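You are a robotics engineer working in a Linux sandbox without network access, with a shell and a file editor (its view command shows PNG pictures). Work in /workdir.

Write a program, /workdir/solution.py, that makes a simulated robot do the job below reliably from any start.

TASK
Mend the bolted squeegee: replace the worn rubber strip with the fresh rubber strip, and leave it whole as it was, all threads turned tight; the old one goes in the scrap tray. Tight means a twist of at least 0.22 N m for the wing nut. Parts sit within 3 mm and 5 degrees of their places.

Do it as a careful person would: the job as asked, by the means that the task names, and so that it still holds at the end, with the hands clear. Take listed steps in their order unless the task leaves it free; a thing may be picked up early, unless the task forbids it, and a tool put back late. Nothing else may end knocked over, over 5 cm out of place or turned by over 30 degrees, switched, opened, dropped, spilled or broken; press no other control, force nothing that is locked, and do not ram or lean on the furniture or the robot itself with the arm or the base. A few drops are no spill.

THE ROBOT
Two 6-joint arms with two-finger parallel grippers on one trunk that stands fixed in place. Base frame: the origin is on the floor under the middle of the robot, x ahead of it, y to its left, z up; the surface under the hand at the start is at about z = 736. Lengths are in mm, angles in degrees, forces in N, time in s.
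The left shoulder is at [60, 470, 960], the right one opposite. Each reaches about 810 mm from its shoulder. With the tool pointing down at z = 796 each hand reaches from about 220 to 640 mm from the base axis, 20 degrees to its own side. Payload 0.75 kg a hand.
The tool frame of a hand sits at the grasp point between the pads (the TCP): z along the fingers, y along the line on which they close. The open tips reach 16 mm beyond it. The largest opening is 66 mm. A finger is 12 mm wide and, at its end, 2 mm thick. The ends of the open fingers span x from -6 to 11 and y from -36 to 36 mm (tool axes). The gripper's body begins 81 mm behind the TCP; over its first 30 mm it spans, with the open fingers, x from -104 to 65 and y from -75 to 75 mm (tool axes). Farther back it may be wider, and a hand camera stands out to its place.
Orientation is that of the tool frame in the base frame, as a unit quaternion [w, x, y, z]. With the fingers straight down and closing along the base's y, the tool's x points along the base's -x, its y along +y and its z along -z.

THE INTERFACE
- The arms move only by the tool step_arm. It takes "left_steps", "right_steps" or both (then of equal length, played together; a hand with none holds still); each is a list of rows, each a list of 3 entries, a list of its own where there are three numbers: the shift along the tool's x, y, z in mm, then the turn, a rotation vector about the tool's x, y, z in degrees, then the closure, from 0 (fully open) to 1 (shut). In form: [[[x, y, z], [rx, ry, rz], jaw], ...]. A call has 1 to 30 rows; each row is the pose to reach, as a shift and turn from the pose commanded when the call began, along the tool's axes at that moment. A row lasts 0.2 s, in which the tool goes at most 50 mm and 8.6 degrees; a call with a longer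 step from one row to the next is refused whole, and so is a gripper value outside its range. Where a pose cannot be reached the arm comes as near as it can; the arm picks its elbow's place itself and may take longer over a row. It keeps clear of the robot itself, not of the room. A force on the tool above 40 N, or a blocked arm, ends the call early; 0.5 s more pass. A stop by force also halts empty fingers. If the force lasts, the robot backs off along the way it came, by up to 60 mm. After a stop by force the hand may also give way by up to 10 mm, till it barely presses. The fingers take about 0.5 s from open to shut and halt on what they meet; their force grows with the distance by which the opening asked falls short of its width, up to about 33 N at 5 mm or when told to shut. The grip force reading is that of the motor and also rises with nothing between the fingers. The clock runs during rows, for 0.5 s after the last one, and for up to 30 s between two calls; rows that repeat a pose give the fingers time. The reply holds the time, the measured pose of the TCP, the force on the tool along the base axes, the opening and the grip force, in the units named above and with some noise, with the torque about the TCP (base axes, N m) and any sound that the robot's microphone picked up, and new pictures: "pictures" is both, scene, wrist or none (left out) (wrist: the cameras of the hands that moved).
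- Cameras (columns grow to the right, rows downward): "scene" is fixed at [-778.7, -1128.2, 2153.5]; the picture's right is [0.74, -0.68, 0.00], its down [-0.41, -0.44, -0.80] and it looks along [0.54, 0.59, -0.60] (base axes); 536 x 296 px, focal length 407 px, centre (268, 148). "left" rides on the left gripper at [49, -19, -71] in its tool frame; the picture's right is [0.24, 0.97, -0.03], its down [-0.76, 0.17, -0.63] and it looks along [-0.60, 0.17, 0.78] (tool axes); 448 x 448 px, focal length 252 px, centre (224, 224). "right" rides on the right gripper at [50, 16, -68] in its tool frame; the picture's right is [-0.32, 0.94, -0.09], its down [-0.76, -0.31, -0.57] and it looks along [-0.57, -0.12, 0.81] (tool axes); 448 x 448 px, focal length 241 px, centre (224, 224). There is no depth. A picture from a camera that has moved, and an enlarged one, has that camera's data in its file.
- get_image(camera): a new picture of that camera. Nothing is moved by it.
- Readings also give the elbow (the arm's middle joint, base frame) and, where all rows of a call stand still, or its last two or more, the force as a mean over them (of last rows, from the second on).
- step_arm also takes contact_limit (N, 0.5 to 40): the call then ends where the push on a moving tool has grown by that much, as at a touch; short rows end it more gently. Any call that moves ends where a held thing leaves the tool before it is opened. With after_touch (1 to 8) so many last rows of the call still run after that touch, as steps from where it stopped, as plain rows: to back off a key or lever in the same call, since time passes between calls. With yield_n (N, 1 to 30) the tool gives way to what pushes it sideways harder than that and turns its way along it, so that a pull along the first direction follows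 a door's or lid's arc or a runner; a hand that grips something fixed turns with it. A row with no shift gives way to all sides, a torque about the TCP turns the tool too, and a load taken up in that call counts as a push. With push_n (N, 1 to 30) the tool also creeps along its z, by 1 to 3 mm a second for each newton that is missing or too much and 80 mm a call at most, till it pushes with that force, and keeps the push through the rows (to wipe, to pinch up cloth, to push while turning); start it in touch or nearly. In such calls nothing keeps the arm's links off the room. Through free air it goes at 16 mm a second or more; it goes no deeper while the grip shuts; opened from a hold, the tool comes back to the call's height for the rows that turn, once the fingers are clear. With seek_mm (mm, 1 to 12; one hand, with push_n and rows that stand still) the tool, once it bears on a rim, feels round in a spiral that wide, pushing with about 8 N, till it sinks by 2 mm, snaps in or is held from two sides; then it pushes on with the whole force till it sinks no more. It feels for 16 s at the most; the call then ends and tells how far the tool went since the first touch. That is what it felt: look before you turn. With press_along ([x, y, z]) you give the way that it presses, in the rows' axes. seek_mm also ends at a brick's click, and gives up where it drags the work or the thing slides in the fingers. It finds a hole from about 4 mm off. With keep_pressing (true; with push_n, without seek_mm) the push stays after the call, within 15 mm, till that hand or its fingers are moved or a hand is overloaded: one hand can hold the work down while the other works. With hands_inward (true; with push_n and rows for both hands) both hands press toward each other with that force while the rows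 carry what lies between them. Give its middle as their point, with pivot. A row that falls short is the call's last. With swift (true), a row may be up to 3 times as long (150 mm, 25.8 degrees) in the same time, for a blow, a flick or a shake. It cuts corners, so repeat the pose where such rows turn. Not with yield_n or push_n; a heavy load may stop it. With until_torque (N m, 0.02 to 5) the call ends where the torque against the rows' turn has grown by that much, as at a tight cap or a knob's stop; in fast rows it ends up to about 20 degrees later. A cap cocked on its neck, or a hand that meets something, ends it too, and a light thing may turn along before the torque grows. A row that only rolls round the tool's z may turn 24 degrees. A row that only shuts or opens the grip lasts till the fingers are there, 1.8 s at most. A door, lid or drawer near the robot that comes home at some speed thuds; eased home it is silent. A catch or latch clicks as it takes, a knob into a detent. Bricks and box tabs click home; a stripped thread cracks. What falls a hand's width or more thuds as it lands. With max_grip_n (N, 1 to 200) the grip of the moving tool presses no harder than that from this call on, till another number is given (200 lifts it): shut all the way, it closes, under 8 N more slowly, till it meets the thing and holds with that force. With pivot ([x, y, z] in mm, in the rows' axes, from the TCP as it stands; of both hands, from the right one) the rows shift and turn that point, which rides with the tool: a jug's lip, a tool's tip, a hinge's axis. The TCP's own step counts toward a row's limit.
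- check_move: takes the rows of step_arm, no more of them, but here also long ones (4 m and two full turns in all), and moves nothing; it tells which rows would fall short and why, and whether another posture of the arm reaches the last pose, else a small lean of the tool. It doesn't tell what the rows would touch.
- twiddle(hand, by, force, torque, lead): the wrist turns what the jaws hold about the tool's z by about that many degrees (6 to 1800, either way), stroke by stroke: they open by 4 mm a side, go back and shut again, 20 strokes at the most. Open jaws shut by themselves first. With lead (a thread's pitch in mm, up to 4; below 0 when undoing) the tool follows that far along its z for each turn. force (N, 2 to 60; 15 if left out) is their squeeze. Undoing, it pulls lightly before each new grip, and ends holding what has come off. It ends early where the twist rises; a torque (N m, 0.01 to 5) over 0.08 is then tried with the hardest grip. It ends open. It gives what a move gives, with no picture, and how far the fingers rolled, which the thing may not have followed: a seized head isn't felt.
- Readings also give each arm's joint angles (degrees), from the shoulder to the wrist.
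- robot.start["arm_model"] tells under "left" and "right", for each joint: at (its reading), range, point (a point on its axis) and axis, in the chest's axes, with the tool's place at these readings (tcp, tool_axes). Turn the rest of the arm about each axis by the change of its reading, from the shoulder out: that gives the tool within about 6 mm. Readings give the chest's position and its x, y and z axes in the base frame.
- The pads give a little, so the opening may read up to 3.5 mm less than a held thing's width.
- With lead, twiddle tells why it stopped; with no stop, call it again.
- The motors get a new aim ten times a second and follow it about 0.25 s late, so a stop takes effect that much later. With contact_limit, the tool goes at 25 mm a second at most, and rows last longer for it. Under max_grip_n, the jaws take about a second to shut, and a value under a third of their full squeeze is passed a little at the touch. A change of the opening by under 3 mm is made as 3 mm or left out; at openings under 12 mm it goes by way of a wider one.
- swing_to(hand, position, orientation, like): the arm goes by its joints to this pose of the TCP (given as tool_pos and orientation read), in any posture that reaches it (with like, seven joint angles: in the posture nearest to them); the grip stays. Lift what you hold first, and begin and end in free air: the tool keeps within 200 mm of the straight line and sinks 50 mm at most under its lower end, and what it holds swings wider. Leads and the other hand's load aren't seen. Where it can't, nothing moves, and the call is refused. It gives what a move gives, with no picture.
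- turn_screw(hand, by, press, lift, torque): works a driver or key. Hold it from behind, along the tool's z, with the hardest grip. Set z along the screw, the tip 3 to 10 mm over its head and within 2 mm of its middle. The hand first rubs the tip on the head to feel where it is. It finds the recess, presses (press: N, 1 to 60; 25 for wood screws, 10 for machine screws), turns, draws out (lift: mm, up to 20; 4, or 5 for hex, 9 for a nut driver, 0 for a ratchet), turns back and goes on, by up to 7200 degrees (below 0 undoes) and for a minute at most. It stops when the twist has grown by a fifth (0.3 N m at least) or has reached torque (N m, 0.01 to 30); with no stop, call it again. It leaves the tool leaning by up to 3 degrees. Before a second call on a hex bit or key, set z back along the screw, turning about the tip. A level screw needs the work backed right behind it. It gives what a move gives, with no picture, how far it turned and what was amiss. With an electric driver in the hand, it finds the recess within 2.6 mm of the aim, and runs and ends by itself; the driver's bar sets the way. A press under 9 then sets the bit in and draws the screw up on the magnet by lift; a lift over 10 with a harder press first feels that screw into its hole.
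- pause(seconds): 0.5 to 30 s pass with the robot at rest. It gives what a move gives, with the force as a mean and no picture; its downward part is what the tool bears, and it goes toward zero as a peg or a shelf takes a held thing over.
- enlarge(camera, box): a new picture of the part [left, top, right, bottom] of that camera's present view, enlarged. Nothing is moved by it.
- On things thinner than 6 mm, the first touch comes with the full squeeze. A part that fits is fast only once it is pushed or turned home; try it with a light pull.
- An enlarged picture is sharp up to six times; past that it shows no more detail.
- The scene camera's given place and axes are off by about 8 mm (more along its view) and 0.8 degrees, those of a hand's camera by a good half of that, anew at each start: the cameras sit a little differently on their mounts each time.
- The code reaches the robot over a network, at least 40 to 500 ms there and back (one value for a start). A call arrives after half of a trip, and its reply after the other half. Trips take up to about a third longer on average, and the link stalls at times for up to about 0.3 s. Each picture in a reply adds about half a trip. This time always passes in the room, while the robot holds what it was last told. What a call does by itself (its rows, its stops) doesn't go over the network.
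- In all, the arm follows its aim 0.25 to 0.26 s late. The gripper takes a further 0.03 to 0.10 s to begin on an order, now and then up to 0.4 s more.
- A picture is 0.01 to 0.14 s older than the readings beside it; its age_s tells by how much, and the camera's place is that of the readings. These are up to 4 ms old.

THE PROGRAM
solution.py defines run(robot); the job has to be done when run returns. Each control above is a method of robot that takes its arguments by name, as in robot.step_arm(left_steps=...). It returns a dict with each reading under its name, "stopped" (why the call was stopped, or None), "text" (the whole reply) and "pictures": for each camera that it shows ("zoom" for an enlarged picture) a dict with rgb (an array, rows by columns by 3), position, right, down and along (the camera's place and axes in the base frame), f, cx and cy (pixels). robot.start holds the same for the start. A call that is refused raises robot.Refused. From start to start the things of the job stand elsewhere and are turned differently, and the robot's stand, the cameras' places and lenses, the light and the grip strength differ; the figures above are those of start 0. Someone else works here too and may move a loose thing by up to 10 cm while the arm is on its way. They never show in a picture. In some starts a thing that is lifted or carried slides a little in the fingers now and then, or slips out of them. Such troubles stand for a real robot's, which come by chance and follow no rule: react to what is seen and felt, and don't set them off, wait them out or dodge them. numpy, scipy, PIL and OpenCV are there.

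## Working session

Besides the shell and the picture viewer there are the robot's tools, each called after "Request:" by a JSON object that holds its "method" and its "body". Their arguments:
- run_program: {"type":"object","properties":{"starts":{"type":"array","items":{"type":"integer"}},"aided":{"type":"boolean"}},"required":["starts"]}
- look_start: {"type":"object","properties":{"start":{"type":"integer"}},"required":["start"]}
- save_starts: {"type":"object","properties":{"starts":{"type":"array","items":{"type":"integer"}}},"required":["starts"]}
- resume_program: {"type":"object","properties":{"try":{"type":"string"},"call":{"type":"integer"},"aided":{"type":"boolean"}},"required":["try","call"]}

Start 0 reads:
t: 0.0
left_tool_pos: [377.3, 343.4, 1075.2]
left_orientation: [-0.005, 0.001, 1.0, 0.002]
left_ft_force: [-0.3, 0.3, -0.4]
left_wrist_torque: [-0.02, 0.02, 0.04]
left_finger_gap: 65.9
left_finger_force: 0.0
left_joint angles: [21.8, -2.9, 0.0, 90.6, -0.1, 93.1, 21.6]
left_elbow: [100.9, 454.1, 1262.9]
right_tool_pos: [287.1, -32.6, 952.0]
right_orientation: [-0.005, -0.001, 1.0, -0.007]
right_ft_force: [-0.3, -0.2, 0.3]
right_wrist_torque: [0.02, -0.04, 0.01]
right_finger_gap: 65.9
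right_finger_force: 0.0
right_joint angles: [62.5, 29.3, 0.0, 68.5, 0.1, 83.1, 62.4]
right_elbow: [151.9, -294.0, 1191.8]
chest position: [0.0, -0.0, 960.1]
chest axes: [[1.0, -0.0005, 0.0], [0.0005, 1.0, 0.0], [0.0, 0.0, 1.0]]
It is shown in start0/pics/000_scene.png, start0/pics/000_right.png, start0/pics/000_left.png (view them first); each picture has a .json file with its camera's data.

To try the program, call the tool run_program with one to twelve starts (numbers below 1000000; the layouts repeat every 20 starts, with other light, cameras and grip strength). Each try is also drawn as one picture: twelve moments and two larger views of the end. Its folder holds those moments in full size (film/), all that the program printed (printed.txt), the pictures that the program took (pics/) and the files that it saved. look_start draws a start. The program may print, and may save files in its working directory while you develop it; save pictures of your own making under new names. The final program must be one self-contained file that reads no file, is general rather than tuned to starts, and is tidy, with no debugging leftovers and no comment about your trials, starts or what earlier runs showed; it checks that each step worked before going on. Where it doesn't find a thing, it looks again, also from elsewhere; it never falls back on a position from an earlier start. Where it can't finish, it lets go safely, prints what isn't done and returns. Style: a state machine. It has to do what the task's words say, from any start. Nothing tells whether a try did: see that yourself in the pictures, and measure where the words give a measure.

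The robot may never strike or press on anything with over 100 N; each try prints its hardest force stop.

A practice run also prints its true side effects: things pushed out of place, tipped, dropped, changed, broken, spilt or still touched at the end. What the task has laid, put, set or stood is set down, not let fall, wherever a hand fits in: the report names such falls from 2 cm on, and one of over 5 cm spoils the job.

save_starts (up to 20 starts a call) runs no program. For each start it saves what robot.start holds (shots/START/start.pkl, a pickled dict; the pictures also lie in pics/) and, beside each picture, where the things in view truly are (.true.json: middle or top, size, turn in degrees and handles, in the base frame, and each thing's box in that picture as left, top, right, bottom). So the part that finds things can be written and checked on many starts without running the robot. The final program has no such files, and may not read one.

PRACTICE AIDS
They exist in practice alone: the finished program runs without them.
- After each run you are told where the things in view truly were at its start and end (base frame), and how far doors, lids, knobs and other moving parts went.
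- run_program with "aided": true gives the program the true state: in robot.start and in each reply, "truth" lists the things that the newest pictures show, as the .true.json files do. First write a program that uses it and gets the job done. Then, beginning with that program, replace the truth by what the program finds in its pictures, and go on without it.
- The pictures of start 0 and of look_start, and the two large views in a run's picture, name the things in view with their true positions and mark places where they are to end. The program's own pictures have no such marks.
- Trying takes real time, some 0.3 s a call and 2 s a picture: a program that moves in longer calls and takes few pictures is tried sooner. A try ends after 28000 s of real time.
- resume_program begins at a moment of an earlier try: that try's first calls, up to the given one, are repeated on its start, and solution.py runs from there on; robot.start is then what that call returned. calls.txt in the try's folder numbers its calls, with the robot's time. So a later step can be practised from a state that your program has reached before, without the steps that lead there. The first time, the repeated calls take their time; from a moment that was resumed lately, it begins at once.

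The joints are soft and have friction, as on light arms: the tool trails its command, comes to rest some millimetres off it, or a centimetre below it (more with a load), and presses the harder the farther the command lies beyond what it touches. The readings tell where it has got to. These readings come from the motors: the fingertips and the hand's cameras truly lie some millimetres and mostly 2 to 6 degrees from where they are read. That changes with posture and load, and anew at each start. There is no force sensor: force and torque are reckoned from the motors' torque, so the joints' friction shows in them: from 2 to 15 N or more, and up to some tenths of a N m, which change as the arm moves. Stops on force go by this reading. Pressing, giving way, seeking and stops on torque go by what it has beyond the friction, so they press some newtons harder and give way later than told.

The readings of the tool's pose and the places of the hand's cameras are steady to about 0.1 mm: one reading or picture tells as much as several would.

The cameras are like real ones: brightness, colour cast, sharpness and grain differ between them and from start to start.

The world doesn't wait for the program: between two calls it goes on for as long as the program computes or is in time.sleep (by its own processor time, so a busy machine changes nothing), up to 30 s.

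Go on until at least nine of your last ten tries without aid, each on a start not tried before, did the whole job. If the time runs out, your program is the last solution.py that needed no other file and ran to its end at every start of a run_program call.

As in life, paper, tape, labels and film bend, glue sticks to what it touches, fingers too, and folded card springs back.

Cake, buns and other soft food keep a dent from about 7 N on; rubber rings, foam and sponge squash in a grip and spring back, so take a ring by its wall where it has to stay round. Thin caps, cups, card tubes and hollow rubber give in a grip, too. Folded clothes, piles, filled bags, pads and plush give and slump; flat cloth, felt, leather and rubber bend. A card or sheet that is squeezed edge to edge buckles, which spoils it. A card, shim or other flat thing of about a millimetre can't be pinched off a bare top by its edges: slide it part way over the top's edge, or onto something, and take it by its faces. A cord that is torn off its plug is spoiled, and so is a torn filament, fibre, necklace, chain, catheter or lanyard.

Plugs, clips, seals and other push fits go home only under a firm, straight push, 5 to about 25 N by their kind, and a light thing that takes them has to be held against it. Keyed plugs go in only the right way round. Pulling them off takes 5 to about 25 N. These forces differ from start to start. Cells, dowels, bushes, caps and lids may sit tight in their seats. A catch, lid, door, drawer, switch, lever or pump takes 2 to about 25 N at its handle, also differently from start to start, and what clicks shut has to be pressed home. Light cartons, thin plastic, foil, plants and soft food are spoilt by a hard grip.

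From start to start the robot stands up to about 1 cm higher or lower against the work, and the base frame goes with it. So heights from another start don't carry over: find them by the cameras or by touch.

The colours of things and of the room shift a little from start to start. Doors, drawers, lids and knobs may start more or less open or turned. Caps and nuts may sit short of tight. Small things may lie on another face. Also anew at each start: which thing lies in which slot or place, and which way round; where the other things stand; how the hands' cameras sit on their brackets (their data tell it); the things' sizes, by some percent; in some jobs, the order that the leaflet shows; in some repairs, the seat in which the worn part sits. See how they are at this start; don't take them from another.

```bash
cd /workdir; ls -laR . | head -50; cat start0/pics/*.json; nproc; free -g
```

```text
.:
total 16
drwxr-xr-x  4 agent agent 4096 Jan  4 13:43 .
drwxr-xr-x 22 root  root  4096 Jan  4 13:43 ..
drwxr-xr-x  2 agent agent 4096 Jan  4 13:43 pics
drwxr-xr-x  3 agent agent 4096 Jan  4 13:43 start0

./pics:
total 8
drwxr-xr-x 2 agent agent 4096 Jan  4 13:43 .
drwxr-xr-x 4 agent agent 4096 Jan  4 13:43 ..

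./start0:
total 12
drwxr-xr-x 3 agent agent 4096 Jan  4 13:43 .
drwxr-xr-x 4 agent agent 4096 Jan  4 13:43 ..
drwxr-xr-x 2 agent agent 4096 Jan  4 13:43 pics

./start0/pics:
total 852
drwxr-xr-x 2 agent agent   4096 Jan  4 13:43 .
drwxr-xr-x 3 agent agent   4096 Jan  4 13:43 ..
-rw-r--r-- 1 agent agent    194 Jan  1  1970 000_left.json
-rw-r--r-- 1 agent agent 297011 Jan  1  1970 000_left.png
-rw-r--r-- 1 agent agent    196 Jan  1  1970 000_right.json
-rw-r--r-- 1 agent agent 305621 Jan  1  1970 000_right.png
-rw-r--r-- 1 agent agent    197 Jan  1  1970 000_scene.json
-rw-r--r-- 1 agent agent 242645 Jan  1  1970 000_scene.png
{"position": [329.8, 323.9, 1145.9], "right": [-0.2355, 0.9709, 0.0418], "down": [0.7693, 0.16, 0.6185], "along": [0.5939, 0.1778, -0.7846], "f": 251.6, "cx": 224.0, "cy": 224.0, "age_s": 0.098}{"position": [236.9, -14.9, 1017.5], "right": [0.3173, 0.9456, 0.0711], "down": [0.7646, -0.2995, 0.5707], "along": [0.561, -0.1267, -0.8181], "f": 241.3, "cx": 224.0, "cy": 224.0, "age_s": 0.096}{"position": [-778.7, -1128.2, 2153.5], "right": [0.7353, -0.6777, 0.0], "down": [-0.407, -0.4415, -0.7996], "along": [0.5419, 0.588, -0.6005], "f": 406.6, "cx": 268.0, "cy": 148.0, "age_s": 0.103}2
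               total        used        free      shared  buff/cache   available
Mem:               3           0           3           0           0           3
Swap:              0           0           0
```

View /workdir/start0/pics/000_scene.png

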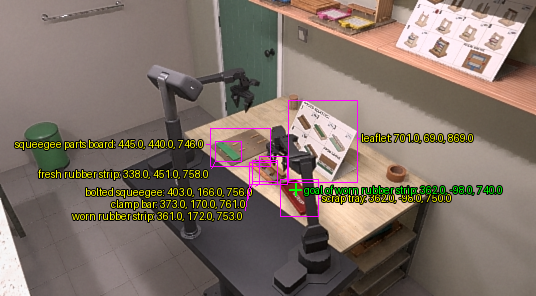

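View /workdir/start0/pics/000_right.png

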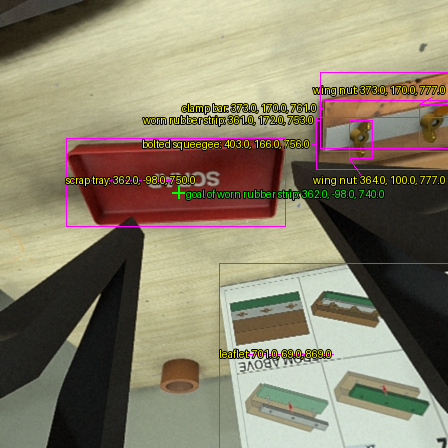

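View /workdir/start0/pics/000_left.png

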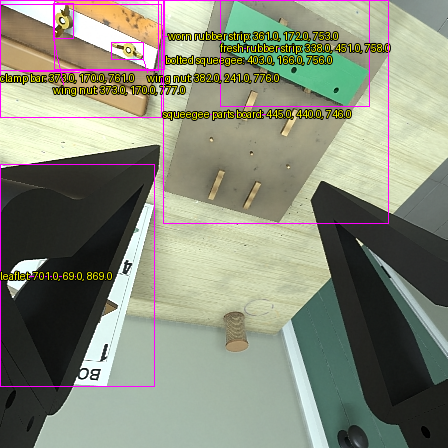

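Request:
{"method": "save_starts", "body": {"starts": [0,1,2,3,4,5,6,7,8,9,10,11,12,13,14,15,16,17,18,19]}}

```text
shots/0: start.pkl, pics/000_scene.true.json, pics/000_right.true.json, pics/000_left.true.json
shots/1: start.pkl, pics/000_scene.true.json, pics/000_right.true.json, pics/000_left.true.json
shots/2: start.pkl, pics/000_scene.true.json, pics/000_right.true.json, pics/000_left.true.json
shots/3: start.pkl, pics/000_scene.true.json, pics/000_right.true.json, pics/000_left.true.json
shots/4: start.pkl, pics/000_scene.true.json, pics/000_right.true.json, pics/000_left.true.json
shots/5: start.pkl, pics/000_scene.true.json, pics/000_right.true.json, pics/000_left.true.json
shots/6: start.pkl, pics/000_scene.true.json, pics/000_right.true.json, pics/000_left.true.json
shots/7: start.pkl, pics/000_scene.true.json, pics/000_right.true.json, pics/000_left.true.json
shots/8: start.pkl, pics/000_scene.true.json, pics/000_right.true.json, pics/000_left.true.json
shots/9: start.pkl, pics/000_scene.true.json, pics/000_right.true.json, pics/000_left.true.json
shots/10: start.pkl, pics/000_scene.true.json, pics/000_right.true.json, pics/000_left.true.json
shots/11: start.pkl, pics/000_scene.true.json, pics/000_right.true.json, pics/000_left.true.json
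shots/12: start.pkl, pics/000_scene.true.json, pics/000_right.true.json, pics/000_left.true.json
shots/13: start.pkl, pics/000_scene.true.json, pics/000_right.true.json, pics/000_left.true.json
shots/14: start.pkl, pics/000_scene.true.json, pics/000_right.true.json, pics/000_left.true.json
shots/15: start.pkl, pics/000_scene.true.json, pics/000_right.true.json, pics/000_left.true.json
shots/16: start.pkl, pics/000_scene.true.json, pics/000_right.true.json, pics/000_left.true.json
shots/17: start.pkl, pics/000_scene.true.json, pics/000_right.true.json, pics/000_left.true.json
shots/18: start.pkl, pics/000_scene.true.json, pics/000_right.true.json, pics/000_left.true.json
shots/19: start.pkl, pics/000_scene.true.json, pics/000_right.true.json, pics/000_left.true.json
```

```bash
cd /workdir; ls shots/0 shots/0/pics; for c in scene right left; do echo; cat shots/0/pics/000_$c.true.json; done; python3 -c "
import pickle,pprint
d=pickle.load(open('shots/0/start.pkl','rb'))
for k,v in d.items():
    if k=='pictures':
        for c,p in v.items(): print(c,{a:(b if a!='rgb' else b.shape) for a,b in p.items()})
    else: print(k,':',v)
"; python3 -V; pip list 2>/dev/null
```

```text
shots/0:
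pics
start.pkl

shots/0/pics:
000_left.json
000_left.png
000_left.true.json
000_right.json
000_right.png
000_right.true.json
000_scene.json
000_scene.png
000_scene.true.json

{"time_s": 0.0, "things": [{"name": "bolted squeegee", "centre": [403.0, 166.0, 756.0], "size": [203.0, 94.0, 41.0], "yaw": -98.0, "tilt": 0, "foot_top_z": [736.0, 777.0], "box": [259, 156, 287, 184]}, {"name": "fresh rubber strip", "centre": [338.0, 451.0, 758.0], "size": [203.0, 49.0, 9.0], "yaw": -96.0, "tilt": 0, "foot_top_z": [752.0, 765.0], "box": [215, 141, 241, 161]}, {"name": "clamp bar", "centre": [373.0, 170.0, 761.0], "size": [203.0, 24.0, 8.0], "yaw": -97.0, "tilt": 0, "foot_top_z": [757.0, 766.0], "box": [252, 160, 277, 181]}, {"name": "wing nut", "centre": [382.0, 241.0, 776.0], "size": [35.0, 14.0, 21.0], "yaw": -98.0, "tilt": 0, "foot_top_z": [765.0, 787.0]}, {"name": "wing nut", "centre": [373.0, 170.0, 777.0], "size": [35.0, 14.0, 21.0], "yaw": -23.0, "tilt": 0, "foot_top_z": [767.0, 788.0]}, {"name": "wing nut", "centre": [364.0, 100.0, 777.0], "size": [35.0, 14.0, 21.0], "yaw": -13.0, "tilt": 0, "foot_top_z": [767.0, 788.0]}, {"name": "worn rubber strip", "centre": [361.0, 172.0, 753.0], "size": [203.0, 49.0, 9.0], "yaw": -97.0, "tilt": 0, "foot_top_z": [748.0, 757.0], "box": [249, 162, 277, 184]}, {"name": "scrap", "top": [362.0, -98.0, 740.0], "size": [229.0, 92.0], "yaw": -108.0}, {"name": "scrap tray", "centre": [362.0, -98.0, 750.0], "size": [234.0, 98.0, 28.0], "yaw": -108.0, "tilt": 0, "foot_top_z": [736.0, 764.0], "box": [280, 179, 318, 216]}, {"name": "squeegee parts board", "centre": [445.0, 440.0, 746.0], "size": [244.0, 315.0, 20.0], "yaw": -96.0, "tilt": 0, "foot_top_z": [736.0, 756.0], "box": [210, 128, 270, 166]}, {"name": "leaflet", "centre": [701.0, 69.0, 869.0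], "size": [420.0, 193.0, 265.0], "yaw": -96.0, "tilt": 0, "foot_top_z": [736.0, 1001.0], "box": [288, 100, 357, 182]}]}
{"time_s": 0.0, "things": [{"name": "bolted squeegee", "centre": [403.0, 166.0, 756.0], "size": [203.0, 94.0, 41.0], "yaw": -98.0, "tilt": 0, "foot_top_z": [736.0, 777.0], "box": [316, 117, 448, 169]}, {"name": "fresh rubber strip", "centre": [338.0, 451.0, 758.0], "size": [203.0, 49.0, 9.0], "yaw": -96.0, "tilt": 0, "foot_top_z": [752.0, 765.0]}, {"name": "clamp bar", "centre": [373.0, 170.0, 761.0], "size": [203.0, 24.0, 8.0], "yaw": -97.0, "tilt": 0, "foot_top_z": [757.0, 766.0], "box": [323, 100, 448, 151]}, {"name": "wing nut", "centre": [382.0, 241.0, 776.0], "size": [35.0, 14.0, 21.0], "yaw": -98.0, "tilt": 0, "foot_top_z": [765.0, 787.0]}, {"name": "wing nut", "centre": [373.0, 170.0, 777.0], "size": [35.0, 14.0, 21.0], "yaw": -23.0, "tilt": 0, "foot_top_z": [767.0, 788.0], "box": [419, 104, 448, 143]}, {"name": "wing nut", "centre": [364.0, 100.0, 777.0], "size": [35.0, 14.0, 21.0], "yaw": -13.0, "tilt": 0, "foot_top_z": [767.0, 788.0], "box": [349, 120, 372, 158]}, {"name": "worn rubber strip", "centre": [361.0, 172.0, 753.0], "size": [203.0, 49.0, 9.0], "yaw": -97.0, "tilt": 0, "foot_top_z": [748.0, 757.0], "box": [320, 72, 448, 148]}, {"name": "scrap", "top": [362.0, -98.0, 740.0], "size": [229.0, 92.0], "yaw": -108.0}, {"name": "scrap tray", "centre": [362.0, -98.0, 750.0], "size": [234.0, 98.0, 28.0], "yaw": -108.0, "tilt": 0, "foot_top_z": [736.0, 764.0], "box": [66, 138, 285, 226]}, {"name": "squeegee parts board", "centre": [445.0, 440.0, 746.0], "size": [244.0, 315.0, 20.0], "yaw": -96.0, "tilt": 0, "foot_top_z": [736.0, 756.0]}, {"name": "leaflet", "centre": [701.0, 69.0, 869.0], "size": [420.0, 193.0, 265.0], "yaw": -96.0, "tilt": 0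, "foot_top_z": [736.0, 1001.0], "box": [219, 263, 448, 448]}]}
{"time_s": 0.0, "things": [{"name": "bolted squeegee", "centre": [403.0, 166.0, 756.0], "size": [203.0, 94.0, 41.0], "yaw": -98.0, "tilt": 0, "foot_top_z": [736.0, 777.0], "box": [0, 4, 161, 117]}, {"name": "fresh rubber strip", "centre": [338.0, 451.0, 758.0], "size": [203.0, 49.0, 9.0], "yaw": -96.0, "tilt": 0, "foot_top_z": [752.0, 765.0], "box": [220, 0, 369, 106]}, {"name": "clamp bar", "centre": [373.0, 170.0, 761.0], "size": [203.0, 24.0, 8.0], "yaw": -97.0, "tilt": 0, "foot_top_z": [757.0, 766.0], "box": [0, 0, 158, 70]}, {"name": "wing nut", "centre": [382.0, 241.0, 776.0], "size": [35.0, 14.0, 21.0], "yaw": -98.0, "tilt": 0, "foot_top_z": [765.0, 787.0], "box": [111, 42, 143, 59]}, {"name": "wing nut", "centre": [373.0, 170.0, 777.0], "size": [35.0, 14.0, 21.0], "yaw": -23.0, "tilt": 0, "foot_top_z": [767.0, 788.0], "box": [53, 3, 73, 38]}, {"name": "wing nut", "centre": [364.0, 100.0, 777.0], "size": [35.0, 14.0, 21.0], "yaw": -13.0, "tilt": 0, "foot_top_z": [767.0, 788.0]}, {"name": "worn rubber strip", "centre": [361.0, 172.0, 753.0], "size": [203.0, 49.0, 9.0], "yaw": -97.0, "tilt": 0, "foot_top_z": [748.0, 757.0], "box": [54, 0, 164, 69]}, {"name": "scrap", "top": [362.0, -98.0, 740.0], "size": [229.0, 92.0], "yaw": -108.0}, {"name": "scrap tray", "centre": [362.0, -98.0, 750.0], "size": [234.0, 98.0, 28.0], "yaw": -108.0, "tilt": 0, "foot_top_z": [736.0, 764.0]}, {"name": "squeegee parts board", "centre": [445.0, 440.0, 746.0], "size": [244.0, 315.0, 20.0], "yaw": -96.0, "tilt": 0, "foot_top_z": [736.0, 756.0], "box": [163, 0, 388, 223]}, {"name": "leaflet", "centre": [701.0, 69.0, 869.0], "size": [420.0, 193.0, 265.0], "yaw": -96.0, "tilt": 0, "foot_top_z": [736.0, 1001.0], "box": [0, 164, 154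, 386]}]}stopped : None
text : t: 0.0
left_tool_pos: [377.3, 343.4, 1075.2]
left_orientation: [-0.005, 0.001, 1.0, 0.002]
left_ft_force: [-0.3, 0.3, -0.4]
left_wrist_torque: [-0.02, 0.02, 0.04]
left_finger_gap: 65.9
left_finger_force: 0.0
left_joint angles: [21.8, -2.9, 0.0, 90.6, -0.1, 93.1, 21.6]
left_elbow: [100.9, 454.1, 1262.9]
right_tool_pos: [287.1, -32.6, 952.0]
right_orientation: [-0.005, -0.001, 1.0, -0.007]
right_ft_force: [-0.3, -0.2, 0.3]
right_wrist_torque: [0.02, -0.04, 0.01]
right_finger_gap: 65.9
right_finger_force: 0.0
right_joint angles: [62.5, 29.3, 0.0, 68.5, 0.1, 83.1, 62.4]
right_elbow: [151.9, -294.0, 1191.8]
chest position: [0.0, -0.0, 960.1]
chest axes: [[1.0, -0.0005, 0.0], [0.0005, 1.0, 0.0], [0.0, 0.0, 1.0]]
t : 0.0
left_tool_pos : [377.3, 343.4, 1075.2]
left_orientation : [-0.005, 0.001, 1.0, 0.002]
left_ft_force : [-0.3, 0.3, -0.4]
left_wrist_torque : [-0.02, 0.02, 0.04]
left_finger_gap : 65.9
left_finger_force : 0.0
left_joint angles : [21.8, -2.9, 0.0, 90.6, -0.1, 93.1, 21.6]
left_elbow : [100.9, 454.1, 1262.9]
right_tool_pos : [287.1, -32.6, 952.0]
right_orientation : [-0.005, -0.001, 1.0, -0.007]
right_ft_force : [-0.3, -0.2, 0.3]
right_wrist_torque : [0.02, -0.04, 0.01]
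right_finger_gap : 65.9
right_finger_force : 0.0
right_joint angles : [62.5, 29.3, 0.0, 68.5, 0.1, 83.1, 62.4]
right_elbow : [151.9, -294.0, 1191.8]
chest position : [0.0, -0.0, 960.1]
chest axes : [[1.0, -0.0005, 0.0], [0.0005, 1.0, 0.0], [0.0, 0.0, 1.0]]
scene {'position': array([ -778.7, -1128.2,  2153.5]), 'right': array([ 0.7353, -0.6777,  0.    ]), 'down': array([-0.407 , -0.4415, -0.7996]), 'along': array([ 0.5419,  0.588 , -0.6005]), 'f': 406.6, 'cx': 268.0, 'cy': 148.0, 'age_s': 0.103, 'rgb': (296, 536, 3)}
right {'position': array([ 236.9,  -14.9, 1017.5]), 'right': array([0.3173, 0.9456, 0.0711]), 'down': array([ 0.7646, -0.2995,  0.5707]), 'along': array([ 0.561 , -0.1267, -0.8181]), 'f': 241.3, 'cx': 224.0, 'cy': 224.0, 'age_s': 0.096, 'rgb': (448, 448, 3)}
left {'position': array([ 329.8,  323.9, 1145.9]), 'right': array([-0.2355,  0.9709,  0.0418]), 'down': array([0.7693, 0.16  , 0.6185]), 'along': array([ 0.5939,  0.1778, -0.7846]), 'f': 251.6, 'cx': 224.0, 'cy': 224.0, 'age_s': 0.098, 'rgb': (448, 448, 3)}
arm_model : {'left': {'at': [21.78, -2.94, 0.01, 90.59, -0.07, 93.08, 21.62], 'range': [[-175.0, 175.0], [-104.0, 70.0], [0.0, 0.0], [2.0, 178.0], [-175.0, 175.0], [-105.0, 126.0], [-175.0, 175.0]], 'point': [[60.0, 470.0, -48.1], [60.0, 470.0, 0.0], [60.0, 470.0, 0.0], [100.9, 453.6, 302.7], [286.5, 379.5, 310.9], [379.3, 342.4, 315.0], [378.1, 343.0, 210.2]], 'axis': [[0.0, 0.0, -1.0], [0.3711, 0.9286, 0.0], [0.0, 0.0, 0.0], [0.3711, 0.9286, 0.0], [-0.9278, 0.3708, -0.0411], [0.371, 0.9286, 0.0012], [0.0114, -0.0059, 0.9999]], 'slides': [False, False, False, False, False, False, False], 'tcp': [377.1, 343.6, 115.3], 'tool_axes': [[-0.9999, 0.002, 0.0106], [0.0021, 1.0, 0.0058], [-0.0106, 0.0059, -0.9999]]}, 'right': {'at': [62.54, 29.32, 0.01, 68.49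, 0.09, 83.13, 62.37], 'range': [[-175.0, 175.0], [-104.0, 70.0], [0.0, 0.0], [2.0, 178.0], [-175.0, 175.0], [-105.0, 126.0], [-175.0, 175.0]], 'point': [[60.0, -470.0, -48.0], [60.0, -470.0, 0.0], [60.0, -470.0, 0.0], [151.7, -293.6, 232.4], [243.0, -117.7, 205.2], [288.7, -29.8, 191.6], [287.8, -31.3, 86.9]], 'axis': [[0.0, 0.0, 1.0], [-0.8874, 0.4611, 0.0], [0.0, 0.0, 0.0], [-0.8874, 0.4611, 0.0], [0.4568, 0.8791, -0.1359], [-0.8873, 0.4613, 0.0015], [-0.0089, -0.0138, -0.9999]], 'slides': [False, False, False, False, False, False, False], 'tcp': [287.0, -32.6, -8.1], 'tool_axes': [[-1.0, -0.002, 0.0082], [-0.0021, 0.9999, -0.0138], [-0.0081, -0.0138, -0.9999]]}}
Python 3.13.15
```

```bash
cd /workdir; cat > summ.py <<'E'
import json,pickle,sys
for s in map(int,sys.argv[1:]):
    t=json.load(open(f'shots/{s}/pics/000_scene.true.json'))['things']
    d=pickle.load(open(f'shots/{s}/start.pkl','rb'))
    print('==',s,d['left_tool_pos'],d['right_tool_pos'],d['chest position'],d['pictures']['scene']['position'],d['pictures']['scene']['f'])
    for x in t:
        if x['name'] in('scrap',): continue
        print('   ',x['name'],x.get('centre'),x['size'],x['yaw'],x.get('tilt'),x.get('foot_top_z'))
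E
python3 summ.py $(seq 0 19)
```

```text
== 0 [377.3, 343.4, 1075.2] [287.1, -32.6, 952.0] [0.0, -0.0, 960.1] [ -778.7 -1128.2  2153.5] 406.6
    bolted squeegee [403.0, 166.0, 756.0] [203.0, 94.0, 41.0] -98.0 0 [736.0, 777.0]
    fresh rubber strip [338.0, 451.0, 758.0] [203.0, 49.0, 9.0] -96.0 0 [752.0, 765.0]
    clamp bar [373.0, 170.0, 761.0] [203.0, 24.0, 8.0] -97.0 0 [757.0, 766.0]
    wing nut [382.0, 241.0, 776.0] [35.0, 14.0, 21.0] -98.0 0 [765.0, 787.0]
    wing nut [373.0, 170.0, 777.0] [35.0, 14.0, 21.0] -23.0 0 [767.0, 788.0]
    wing nut [364.0, 100.0, 777.0] [35.0, 14.0, 21.0] -13.0 0 [767.0, 788.0]
    worn rubber strip [361.0, 172.0, 753.0] [203.0, 49.0, 9.0] -97.0 0 [748.0, 757.0]
    scrap tray [362.0, -98.0, 750.0] [234.0, 98.0, 28.0] -108.0 0 [736.0, 764.0]
    squeegee parts board [445.0, 440.0, 746.0] [244.0, 315.0, 20.0] -96.0 0 [736.0, 756.0]
    leaflet [701.0, 69.0, 869.0] [420.0, 193.0, 265.0] -96.0 0 [736.0, 1001.0]
== 1 [315.2, 161.7, 1033.3] [329.8, -129.4, 1042.2] [0.1, -0.1, 959.9] [ 270.9  793.6 1380.5] 306.4
    bolted squeegee [430.0, 34.0, 751.0] [210.0, 97.0, 42.0] -126.0 0 [730.0, 772.0]
    fresh rubber strip [395.0, 336.0, 753.0] [210.0, 50.0, 9.0] -94.0 0 [746.0, 760.0]
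    clamp bar [405.0, 53.0, 756.0] [210.0, 25.0, 8.0] -126.0 0 [752.0, 761.0]
    wing nut [448.0, 112.0, 772.0] [36.0, 15.0, 22.0] 67.0 0 [761.0, 783.0]
    wing nut [405.0, 53.0, 772.0] [36.0, 15.0, 22.0] -126.0 0 [761.0, 783.0]
    wing nut [361.0, -7.0, 772.0] [36.0, 15.0, 22.0] -7.0 0 [761.0, 783.0]
    worn rubber strip [394.0, 60.0, 747.0] [210.0, 50.0, 9.0] -126.0 0 [743.0, 752.0]
    scrap tray [469.0, -267.0, 745.0] [236.0, 93.0, 30.0] -84.0 0 [730.0, 760.0]
    squeegee parts board [505.0, 328.0, 741.0] [252.0, 326.0, 21.0] -94.0 0 [730.0, 751.0]
== 2 [325.2, 141.0, 1058.2] [265.8, -115.7, 1081.2] [-0.1, -0.1, 959.9] [ 102.3 -623.2 1448.4] 378.9
    bolted squeegee [437.0, 70.0, 758.0] [203.0, 93.0, 41.0] -97.0 0 [737.0, 778.0]
    fresh rubber strip [394.0, 345.0, 760.0] [203.0, 49.0, 9.0] -94.0 0 [753.0, 766.0]
    clamp bar [406.0, 74.0, 763.0] [203.0, 24.0, 8.0] -97.0 0 [759.0, 767.0]
    wing nut [416.0, 144.0, 778.0] [34.0, 14.0, 21.0] 90.0 0 [767.0, 788.0]
    wing nut [407.0, 74.0, 778.0] [34.0, 14.0, 21.0] 153.0 0 [767.0, 789.0]
    wing nut [398.0, 4.0, 778.0] [34.0, 14.0, 21.0] 94.0 0 [767.0, 788.0]
    worn rubber strip [394.0, 76.0, 754.0] [203.0, 49.0, 9.0] -97.0 0 [749.0, 759.0]
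    scrap tray [429.0, -253.0, 752.0] [247.0, 94.0, 30.0] -100.0 0 [737.0, 767.0]
    squeegee parts board [500.0, 338.0, 747.0] [243.0, 314.0, 20.0] -94.0 0 [737.0, 758.0]
== 3 [428.6, 320.2, 1027.5] [337.2, -106.6, 998.8] [0.0, -0.0, 960.0] [-398.7 -993.7 1826.6] 406.6
    bolted squeegee [376.0, 126.0, 754.0] [188.0, 87.0, 38.0] -67.0 0 [735.0, 773.0]
    fresh rubber strip [364.0, 425.0, 756.0] [188.0, 45.0, 8.0] -88.0 0 [750.0, 762.0]
    clamp bar [350.0, 115.0, 759.0] [188.0, 23.0, 8.0] -67.0 0 [755.0, 763.0]
    wing nut [350.0, 115.0, 773.0] [32.0, 13.0, 20.0] 48.0 0 [763.0, 783.0]
    wing nut [376.0, 54.0, 772.0] [32.0, 13.0, 20.0] -67.0 0 [762.0, 782.0]
    worn rubber strip [339.0, 110.0, 751.0] [188.0, 45.0, 8.0] -67.0 0 [747.0, 755.0]
    scrap tray [445.0, -141.0, 750.0] [247.0, 93.0, 30.0] -99.0 0 [735.0, 765.0]
    squeegee parts board [463.0, 429.0, 745.0] [226.0, 292.0, 19.0] -88.0 0 [735.0, 754.0]
    leaflet [762.0, 168.0, 868.0] [420.0, 193.0, 265.0] -87.0 0 [735.0, 1001.0]
== 4 [455.6, 306.9, 1013.5] [346.2, -72.1, 995.9] [-0.0, -0.1, 960.1] [  -7.1 1099.6 1538.9] 406.6
    bolted squeegee [380.0, 146.0, 760.0] [189.0, 87.0, 38.0] -84.0 0 [741.0, 778.0]
    fresh rubber strip [417.0, 387.0, 762.0] [189.0, 45.0, 9.0] -93.0 0 [756.0, 767.0]
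    clamp bar [352.0, 143.0, 764.0] [189.0, 23.0, 8.0] -84.0 0 [760.0, 768.0]
    wing nut [352.0, 143.0, 778.0] [32.0, 13.0, 20.0] 74.0 0 [768.0, 788.0]
    wing nut [359.0, 77.0, 778.0] [32.0, 13.0, 20.0] -84.0 0 [768.0, 788.0]
    worn rubber strip [341.0, 142.0, 756.0] [189.0, 45.0, 9.0] -84.0 0 [752.0, 760.0]
    squeegee parts board [516.0, 381.0, 750.0] [227.0, 293.0, 19.0] -93.0 0 [741.0, 760.0]
    scrap tray [459.0, -194.0, 755.0] [233.0, 93.0, 29.0] -106.0 0 [741.0, 770.0]
    leaflet [781.0, 123.0, 873.0] [420.0, 193.0, 265.0] -93.0 0 [741.0, 1006.0]
== 5 [338.4, 307.0, 1036.6] [353.7, 8.5, 964.3] [-0.0, -0.1, 960.0] [-227.7 -754.  2103. ] 406.6
    bolted squeegee [380.0, 206.0, 770.0] [197.0, 91.0, 39.0] -73.0 0 [750.0, 789.0]
    fresh rubber strip [293.0, 453.0, 772.0] [197.0, 47.0, 9.0] -85.0 0 [765.0, 778.0]
    clamp bar [352.0, 198.0, 775.0] [197.0, 24.0, 8.0] -73.0 0 [771.0, 779.0]
    wing nut [332.0, 264.0, 789.0] [33.0, 14.0, 21.0] -73.0 0 [778.0, 799.0]
    wing nut [352.0, 198.0, 790.0] [33.0, 14.0, 21.0] 51.0 0 [780.0, 800.0]
    wing nut [372.0, 132.0, 790.0] [33.0, 14.0, 21.0] -31.0 0 [780.0, 800.0]
    worn rubber strip [341.0, 194.0, 766.0] [197.0, 47.0, 9.0] -73.0 0 [762.0, 771.0]
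    scrap tray [415.0, -68.0, 764.0] [234.0, 94.0, 29.0] -83.0 0 [750.0, 779.0]
    squeegee parts board [396.0, 462.0, 760.0] [236.0, 305.0, 20.0] -85.0 0 [750.0, 770.0]
    leaflet [708.0, 237.0, 883.0] [420.0, 193.0, 265.0] -87.0 0 [750.0, 1015.0]
== 6 [311.7, 168.8, 1078.2] [335.8, -111.0, 993.0] [-0.2, -0.0, 959.9] [-430.4 -861.  2046.9] 406.6
    bolted squeegee [411.0, 94.0, 750.0] [186.0, 85.0, 37.0] -143.0 0 [731.0, 769.0]
    fresh rubber strip [405.0, 332.0, 752.0] [186.0, 45.0, 8.0] -93.0 0 [746.0, 758.0]
    clamp bar [394.0, 116.0, 755.0] [186.0, 22.0, 7.0] -143.0 0 [751.0, 758.0]
    wing nut [446.0, 155.0, 770.0] [32.0, 13.0, 20.0] 104.0 0 [760.0, 779.0]
    wing nut [394.0, 116.0, 769.0] [32.0, 13.0, 20.0] -64.0 0 [759.0, 779.0]
    wing nut [342.0, 77.0, 768.0] [32.0, 13.0, 20.0] -143.0 0 [758.0, 778.0]
    worn rubber strip [387.0, 125.0, 747.0] [186.0, 45.0, 8.0] -143.0 0 [743.0, 751.0]
    scrap tray [443.0, -277.0, 746.0] [240.0, 100.0, 29.0] -105.0 0 [731.0, 760.0]
    squeegee parts board [502.0, 327.0, 741.0] [223.0, 288.0, 19.0] -93.0 0 [731.0, 750.0]
== 7 [372.3, 191.2, 1012.4] [281.0, -73.4, 1074.9] [0.0, -0.0, 960.0] [  57.3  880.2 1386.6] 365.4
    bolted squeegee [350.0, 106.0, 766.0] [209.0, 96.0, 42.0] -101.0 0 [745.0, 787.0]
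    fresh rubber strip [365.0, 429.0, 768.0] [209.0, 50.0, 9.0] -92.0 0 [762.0, 775.0]
    clamp bar [319.0, 112.0, 772.0] [209.0, 25.0, 8.0] -101.0 0 [767.0, 776.0]
    wing nut [332.0, 184.0, 787.0] [35.0, 15.0, 22.0] -101.0 0 [776.0, 798.0]
    wing nut [319.0, 112.0, 788.0] [35.0, 15.0, 22.0] 38.0 0 [777.0, 799.0]
    wing nut [306.0, 40.0, 787.0] [35.0, 15.0, 22.0] -101.0 0 [776.0, 798.0]
    worn rubber strip [307.0, 114.0, 763.0] [209.0, 50.0, 9.0] -101.0 0 [758.0, 767.0]
    squeegee parts board [474.0, 426.0, 756.0] [251.0, 324.0, 21.0] -92.0 0 [746.0, 766.0]
    leaflet [743.0, 168.0, 878.0] [420.0, 193.0, 265.0] -91.0 0 [745.0, 1011.0]
    scrap tray [507.0, -186.0, 760.0] [245.0, 94.0, 29.0] -90.0 0 [745.0, 774.0]
== 8 [328.4, 133.3, 1028.3] [273.3, -96.6, 1076.2] [-0.1, -0.0, 960.0] [  60.4 -675.9 1357.6] 406.6
    bolted squeegee [407.0, 35.0, 755.0] [189.0, 87.0, 38.0] -123.0 0 [736.0, 774.0]
    fresh rubber strip [396.0, 347.0, 757.0] [189.0, 45.0, 9.0] -95.0 0 [751.0, 763.0]
    clamp bar [383.0, 50.0, 760.0] [189.0, 23.0, 8.0] -123.0 0 [756.0, 764.0]
    wing nut [419.0, 106.0, 775.0] [32.0, 13.0, 20.0] -159.0 0 [766.0, 785.0]
    wing nut [383.0, 50.0, 774.0] [32.0, 13.0, 20.0] 129.0 0 [764.0, 784.0]
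    wing nut [347.0, -5.0, 775.0] [32.0, 13.0, 20.0] 134.0 0 [765.0, 785.0]
    worn rubber strip [374.0, 57.0, 752.0] [189.0, 45.0, 9.0] -123.0 0 [748.0, 756.0]
    squeegee parts board [495.0, 339.0, 746.0] [227.0, 293.0, 19.0] -95.0 0 [736.0, 755.0]
    scrap tray [437.0, -241.0, 751.0] [234.0, 97.0, 30.0] -112.0 0 [736.0, 766.0]
== 9 [410.0, 247.7, 1013.2] [280.2, -75.6, 1083.9] [-0.1, -0.0, 960.0] [ 163.3 -637.2 1391.2] 404.3
    bolted squeegee [362.0, 126.0, 760.0] [198.0, 91.0, 40.0] -86.0 0 [740.0, 780.0]
    fresh rubber strip [278.0, 435.0, 762.0] [198.0, 47.0, 9.0] -84.0 0 [756.0, 768.0]
    clamp bar [333.0, 124.0, 765.0] [198.0, 24.0, 8.0] -86.0 0 [761.0, 769.0]
    wing nut [328.0, 193.0, 779.0] [34.0, 14.0, 21.0] -86.0 0 [769.0, 790.0]
    wing nut [333.0, 124.0, 782.0] [34.0, 14.0, 21.0] -27.0 0 [771.0, 792.0]
    wing nut [337.0, 55.0, 781.0] [34.0, 14.0, 21.0] -28.0 0 [770.0, 791.0]
    worn rubber strip [321.0, 123.0, 757.0] [198.0, 47.0, 9.0] -86.0 0 [752.0, 761.0]
    squeegee parts board [381.0, 446.0, 750.0] [237.0, 306.0, 20.0] -84.0 0 [740.0, 760.0]
    leaflet [691.0, 219.0, 873.0] [420.0, 193.0, 265.0] -85.0 0 [740.0, 1006.0]
    scrap tray [464.0, -153.0, 754.0] [250.0, 92.0, 28.0] -80.0 0 [740.0, 768.0]
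== 10 [372.5, 281.7, 1041.7] [284.7, -57.1, 1042.0] [0.0, 0.1, 959.9] [  39.7  911.  1778.6] 406.6
    bolted squeegee [394.0, 103.0, 756.0] [206.0, 95.0, 41.0] -117.0 0 [736.0, 777.0]
    fresh rubber strip [319.0, 376.0, 758.0] [206.0, 49.0, 9.0] -83.0 0 [752.0, 765.0]
    clamp bar [366.0, 117.0, 761.0] [206.0, 25.0, 8.0] -117.0 0 [757.0, 765.0]
    wing nut [399.0, 181.0, 778.0] [35.0, 14.0, 22.0] 6.0 0 [767.0, 788.0]
    wing nut [366.0, 117.0, 776.0] [35.0, 14.0, 22.0] -117.0 0 [765.0, 787.0]
    wing nut [333.0, 53.0, 776.0] [35.0, 14.0, 22.0] -117.0 0 [765.0, 787.0]
    worn rubber strip [355.0, 123.0, 753.0] [206.0, 49.0, 9.0] -117.0 0 [748.0, 757.0]
    squeegee parts board [426.0, 389.0, 746.0] [247.0, 319.0, 21.0] -83.0 0 [736.0, 756.0]
    scrap tray [456.0, -145.0, 750.0] [233.0, 93.0, 28.0] -58.0 0 [736.0, 764.0]
    leaflet [743.0, 180.0, 868.0] [420.0, 193.0, 265.0] -85.0 0 [736.0, 1001.0]
== 11 [320.3, 152.4, 1048.0] [328.9, -131.3, 999.2] [-0.1, 0.0, 959.9] [ 150.8  683.  1571. ] 307.7
    bolted squeegee [408.0, 100.0, 765.0] [190.0, 87.0, 38.0] -69.0 0 [746.0, 784.0]
    fresh rubber strip [421.0, 407.0, 767.0] [190.0, 45.0, 9.0] -92.0 0 [761.0, 773.0]
    clamp bar [381.0, 90.0, 770.0] [190.0, 23.0, 8.0] -69.0 0 [766.0, 774.0]
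    wing nut [357.0, 151.0, 783.0] [32.0, 13.0, 20.0] -69.0 0 [774.0, 793.0]
    wing nut [381.0, 90.0, 784.0] [32.0, 13.0, 20.0] -157.0 0 [774.0, 794.0]
    wing nut [405.0, 28.0, 783.0] [32.0, 13.0, 20.0] -69.0 0 [774.0, 793.0]
    worn rubber strip [371.0, 85.0, 762.0] [190.0, 45.0, 9.0] -69.0 0 [757.0, 766.0]
    scrap tray [505.0, -180.0, 761.0] [237.0, 96.0, 29.0] -86.0 0 [746.0, 776.0]
    squeegee parts board [521.0, 403.0, 756.0] [227.0, 294.0, 19.0] -92.0 0 [746.0, 765.0]
== 12 [347.7, 326.7, 1056.6] [352.9, -24.6, 987.3] [-0.0, 0.0, 960.0] [-111.9 1075.  1622.7] 406.6
    bolted squeegee [429.0, 164.0, 754.0] [208.0, 96.0, 42.0] -89.0 0 [734.0, 775.0]
    fresh rubber strip [392.0, 489.0, 756.0] [208.0, 50.0, 9.0] -92.0 0 [750.0, 763.0]
    clamp bar [398.0, 163.0, 760.0] [208.0, 25.0, 8.0] -89.0 0 [755.0, 764.0]
    wing nut [397.0, 236.0, 777.0] [35.0, 15.0, 22.0] -123.0 0 [766.0, 788.0]
    wing nut [398.0, 163.0, 776.0] [35.0, 15.0, 22.0] 33.0 0 [765.0, 787.0]
    wing nut [399.0, 91.0, 775.0] [35.0, 15.0, 22.0] -89.0 0 [764.0, 786.0]
    worn rubber strip [386.0, 163.0, 751.0] [208.0, 50.0, 9.0] -89.0 0 [746.0, 755.0]
    scrap tray [460.0, -130.0, 748.0] [246.0, 98.0, 30.0] -99.0 0 [734.0, 763.0]
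    squeegee parts board [501.0, 484.0, 744.0] [250.0, 323.0, 21.0] -92.0 0 [734.0, 754.0]
== 13 [313.5, 163.9, 1053.0] [340.2, -96.7, 1010.9] [0.1, -0.0, 960.0] [ 232.8  791.6 1463. ] 296.5
    bolted squeegee [456.0, 86.0, 760.0] [208.0, 96.0, 42.0] -68.0 0 [739.0, 781.0]
    fresh rubber strip [415.0, 407.0, 762.0] [208.0, 50.0, 9.0] -86.0 0 [755.0, 769.0]
    clamp bar [427.0, 74.0, 765.0] [208.0, 25.0, 8.0] -68.0 0 [761.0, 770.0]
    wing nut [400.0, 142.0, 781.0] [35.0, 15.0, 22.0] -72.0 0 [771.0, 792.0]
    wing nut [427.0, 74.0, 781.0] [35.0, 15.0, 22.0] 22.0 0 [770.0, 792.0]
    wing nut [454.0, 7.0, 781.0] [35.0, 15.0, 22.0] -145.0 0 [770.0, 792.0]
    worn rubber strip [415.0, 70.0, 757.0] [208.0, 50.0, 9.0] -68.0 0 [752.0, 761.0]
    scrap tray [528.0, -178.0, 754.0] [249.0, 93.0, 30.0] -95.0 0 [739.0, 769.0]
    squeegee parts board [524.0, 413.0, 750.0] [250.0, 322.0, 21.0] -86.0 0 [739.0, 760.0]
== 14 [303.1, 325.7, 1037.4] [289.2, -22.0, 1016.4] [-0.0, -0.1, 960.0] [-483.8 1228.5 1856.8] 406.6
    bolted squeegee [352.0, 179.0, 751.0] [188.0, 86.0, 38.0] -82.0 0 [732.0, 769.0]
    fresh rubber strip [237.0, 462.0, 753.0] [188.0, 45.0, 8.0] -84.0 0 [747.0, 758.0]
    clamp bar [324.0, 175.0, 755.0] [188.0, 23.0, 8.0] -82.0 0 [752.0, 759.0]
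    wing nut [315.0, 240.0, 771.0] [32.0, 13.0, 20.0] -87.0 0 [761.0, 781.0]
    wing nut [324.0, 175.0, 769.0] [32.0, 13.0, 20.0] 62.0 0 [759.0, 779.0]
    wing nut [334.0, 110.0, 769.0] [32.0, 13.0, 20.0] -82.0 0 [759.0, 779.0]
    worn rubber strip [313.0, 174.0, 747.0] [188.0, 45.0, 8.0] -82.0 0 [743.0, 752.0]
    scrap tray [352.0, -89.0, 746.0] [245.0, 100.0, 28.0] -89.0 0 [732.0, 760.0]
    squeegee parts board [335.0, 472.0, 741.0] [225.0, 291.0, 19.0] -84.0 0 [732.0, 751.0]
    leaflet [643.0, 261.0, 865.0] [420.0, 193.0, 265.0] -84.0 0 [732.0, 997.0]
== 15 [349.8, 229.5, 1085.7] [352.3, -29.6, 963.3] [-0.0, -0.1, 960.4] [ -30.5 -459.6 1484.1] 406.6
    bolted squeegee [388.0, 157.0, 768.0] [190.0, 87.0, 38.0] -82.0 0 [749.0, 787.0]
    fresh rubber strip [336.0, 447.0, 770.0] [190.0, 45.0, 9.0] -86.0 0 [765.0, 776.0]
    clamp bar [360.0, 153.0, 773.0] [190.0, 23.0, 8.0] -82.0 0 [769.0, 777.0]
    wing nut [351.0, 219.0, 788.0] [32.0, 13.0, 20.0] 71.0 0 [778.0, 798.0]
    wing nut [360.0, 153.0, 788.0] [32.0, 13.0, 20.0] -75.0 0 [778.0, 798.0]
    wing nut [369.0, 87.0, 787.0] [32.0, 13.0, 20.0] 87.0 0 [777.0, 797.0]
    worn rubber strip [349.0, 152.0, 765.0] [190.0, 45.0, 9.0] -82.0 0 [761.0, 769.0]
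    scrap tray [519.0, -139.0, 764.0] [237.0, 100.0, 29.0] -83.0 0 [750.0, 778.0]
    squeegee parts board [435.0, 455.0, 759.0] [227.0, 294.0, 19.0] -86.0 0 [749.0, 768.0]
== 16 [292.4, 337.6, 1065.2] [289.8, 4.7, 1038.2] [-0.1, -0.1, 959.9] [-124.2 -444.9 1891.8] 406.6
    bolted squeegee [346.0, 265.0, 767.0] [215.0, 99.0, 43.0] -66.0 0 [746.0, 789.0]
    fresh rubber strip [322.0, 541.0, 770.0] [215.0, 51.0, 10.0] -85.0 0 [762.0, 777.0]
    clamp bar [317.0, 252.0, 773.0] [215.0, 26.0, 9.0] -65.0 0 [768.0, 777.0]
    wing nut [286.0, 320.0, 788.0] [36.0, 15.0, 23.0] -66.0 0 [777.0, 800.0]
    wing nut [317.0, 252.0, 789.0] [36.0, 15.0, 23.0] -109.0 0 [778.0, 801.0]
    wing nut [348.0, 183.0, 789.0] [36.0, 15.0, 23.0] 130.0 0 [778.0, 800.0]
    worn rubber strip [305.0, 246.0, 764.0] [215.0, 51.0, 10.0] -65.0 0 [759.0, 769.0]
    scrap tray [445.0, -63.0, 760.0] [244.0, 98.0, 29.0] -68.0 0 [746.0, 775.0]
    squeegee parts board [434.0, 551.0, 757.0] [257.0, 333.0, 21.0] -85.0 0 [746.0, 767.0]
== 17 [341.6, 242.9, 1079.7] [348.7, -60.0, 989.3] [0.1, -0.0, 960.0] [  50.8  111.5 1775.1] 397.8
    bolted squeegee [346.0, 103.0, 762.0] [207.0, 95.0, 41.0] -72.0 0 [741.0, 783.0]
    fresh rubber strip [303.0, 391.0, 764.0] [207.0, 50.0, 9.0] -89.0 0 [757.0, 771.0]
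    clamp bar [316.0, 93.0, 767.0] [207.0, 25.0, 8.0] -72.0 0 [763.0, 771.0]
    wing nut [294.0, 162.0, 783.0] [35.0, 15.0, 22.0] 39.0 0 [773.0, 794.0]
    wing nut [317.0, 93.0, 783.0] [35.0, 15.0, 22.0] 92.0 0 [772.0, 793.0]
    wing nut [339.0, 24.0, 784.0] [35.0, 15.0, 22.0] -136.0 0 [773.0, 795.0]
    worn rubber strip [305.0, 89.0, 758.0] [207.0, 50.0, 9.0] -72.0 0 [754.0, 763.0]
    scrap tray [392.0, -184.0, 756.0] [244.0, 96.0, 29.0] -109.0 0 [741.0, 771.0]
    squeegee parts board [412.0, 392.0, 752.0] [249.0, 321.0, 21.0] -89.0 0 [741.0, 762.0]
    leaflet [710.0, 140.0, 874.0] [420.0, 193.0, 265.0] -92.0 0 [741.0, 1007.0]
== 18 [380.9, 294.1, 1032.0] [336.1, -110.8, 1007.1] [-0.1, 0.1, 960.0] [   5.3  878.9 1807.1] 406.6
    bolted squeegee [442.0, 110.0, 764.0] [202.0, 93.0, 40.0] -115.0 0 [744.0, 784.0]
    fresh rubber strip [384.0, 415.0, 766.0] [202.0, 48.0, 9.0] -88.0 0 [759.0, 772.0]
    clamp bar [414.0, 123.0, 769.0] [202.0, 24.0, 8.0] -115.0 0 [765.0, 773.0]
    wing nut [444.0, 186.0, 783.0] [34.0, 14.0, 21.0] -115.0 0 [773.0, 794.0]
    wing nut [414.0, 123.0, 783.0] [34.0, 14.0, 21.0] -115.0 0 [773.0, 794.0]
    wing nut [384.0, 59.0, 784.0] [34.0, 14.0, 21.0] 108.0 0 [773.0, 795.0]
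    worn rubber strip [403.0, 128.0, 760.0] [202.0, 48.0, 9.0] -115.0 0 [756.0, 765.0]
    scrap tray [469.0, -168.0, 759.0] [250.0, 100.0, 30.0] -94.0 0 [744.0, 774.0]
    squeegee parts board [490.0, 419.0, 754.0] [242.0, 313.0, 20.0] -88.0 0 [744.0, 764.0]
== 19 [277.8, 384.2, 1076.5] [285.2, 48.2, 955.4] [-0.1, -0.0, 959.9] [ -35.6 1261.9 1531.7] 406.6
    bolted squeegee [400.0, 274.0, 762.0] [213.0, 98.0, 43.0] -117.0 0 [741.0, 783.0]
    fresh rubber strip [345.0, 548.0, 764.0] [213.0, 51.0, 10.0] -99.0 0 [757.0, 771.0]
    clamp bar [371.0, 288.0, 767.0] [213.0, 26.0, 9.0] -117.0 0 [763.0, 772.0]
    wing nut [405.0, 355.0, 784.0] [36.0, 15.0, 22.0] 30.0 0 [773.0, 795.0]
    wing nut [371.0, 288.0, 783.0] [36.0, 15.0, 22.0] -117.0 0 [772.0, 794.0]
    wing nut [338.0, 222.0, 783.0] [36.0, 15.0, 22.0] -117.0 0 [772.0, 794.0]
    worn rubber strip [360.0, 294.0, 758.0] [213.0, 51.0, 10.0] -117.0 0 [753.0, 763.0]
    scrap tray [463.0, -79.0, 755.0] [239.0, 94.0, 29.0] -108.0 0 [741.0, 770.0]
    squeegee parts board [456.0, 531.0, 751.0] [256.0, 331.0, 21.0] -99.0 0 [741.0, 762.0]
```

```bash
cd /workdir; python3 -c "
from PIL import Image
W=Image.new('RGB',(536*3,296*4))
for s in range(12):
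    W.paste(Image.open(f'shots/{s}/pics/000_scene.png'),(536*(s%3),296*(s//3)))
W.save('pics/m.png')
import cv2,scipy,numpy; print(cv2.__version__,scipy.__version__,numpy.__version__)
"; which gcc g++ cc
```

```text
4.12.0 1.16.1 2.3.5which: no gcc in (/usr/local/sbin:/usr/local/bin:/usr/sbin:/usr/bin:/sbin:/bin)
which: no g++ in (/usr/local/sbin:/usr/local/bin:/usr/sbin:/usr/bin:/sbin:/bin)
which: no cc in (/usr/local/sbin:/usr/local/bin:/usr/sbin:/usr/bin:/sbin:/bin)
```

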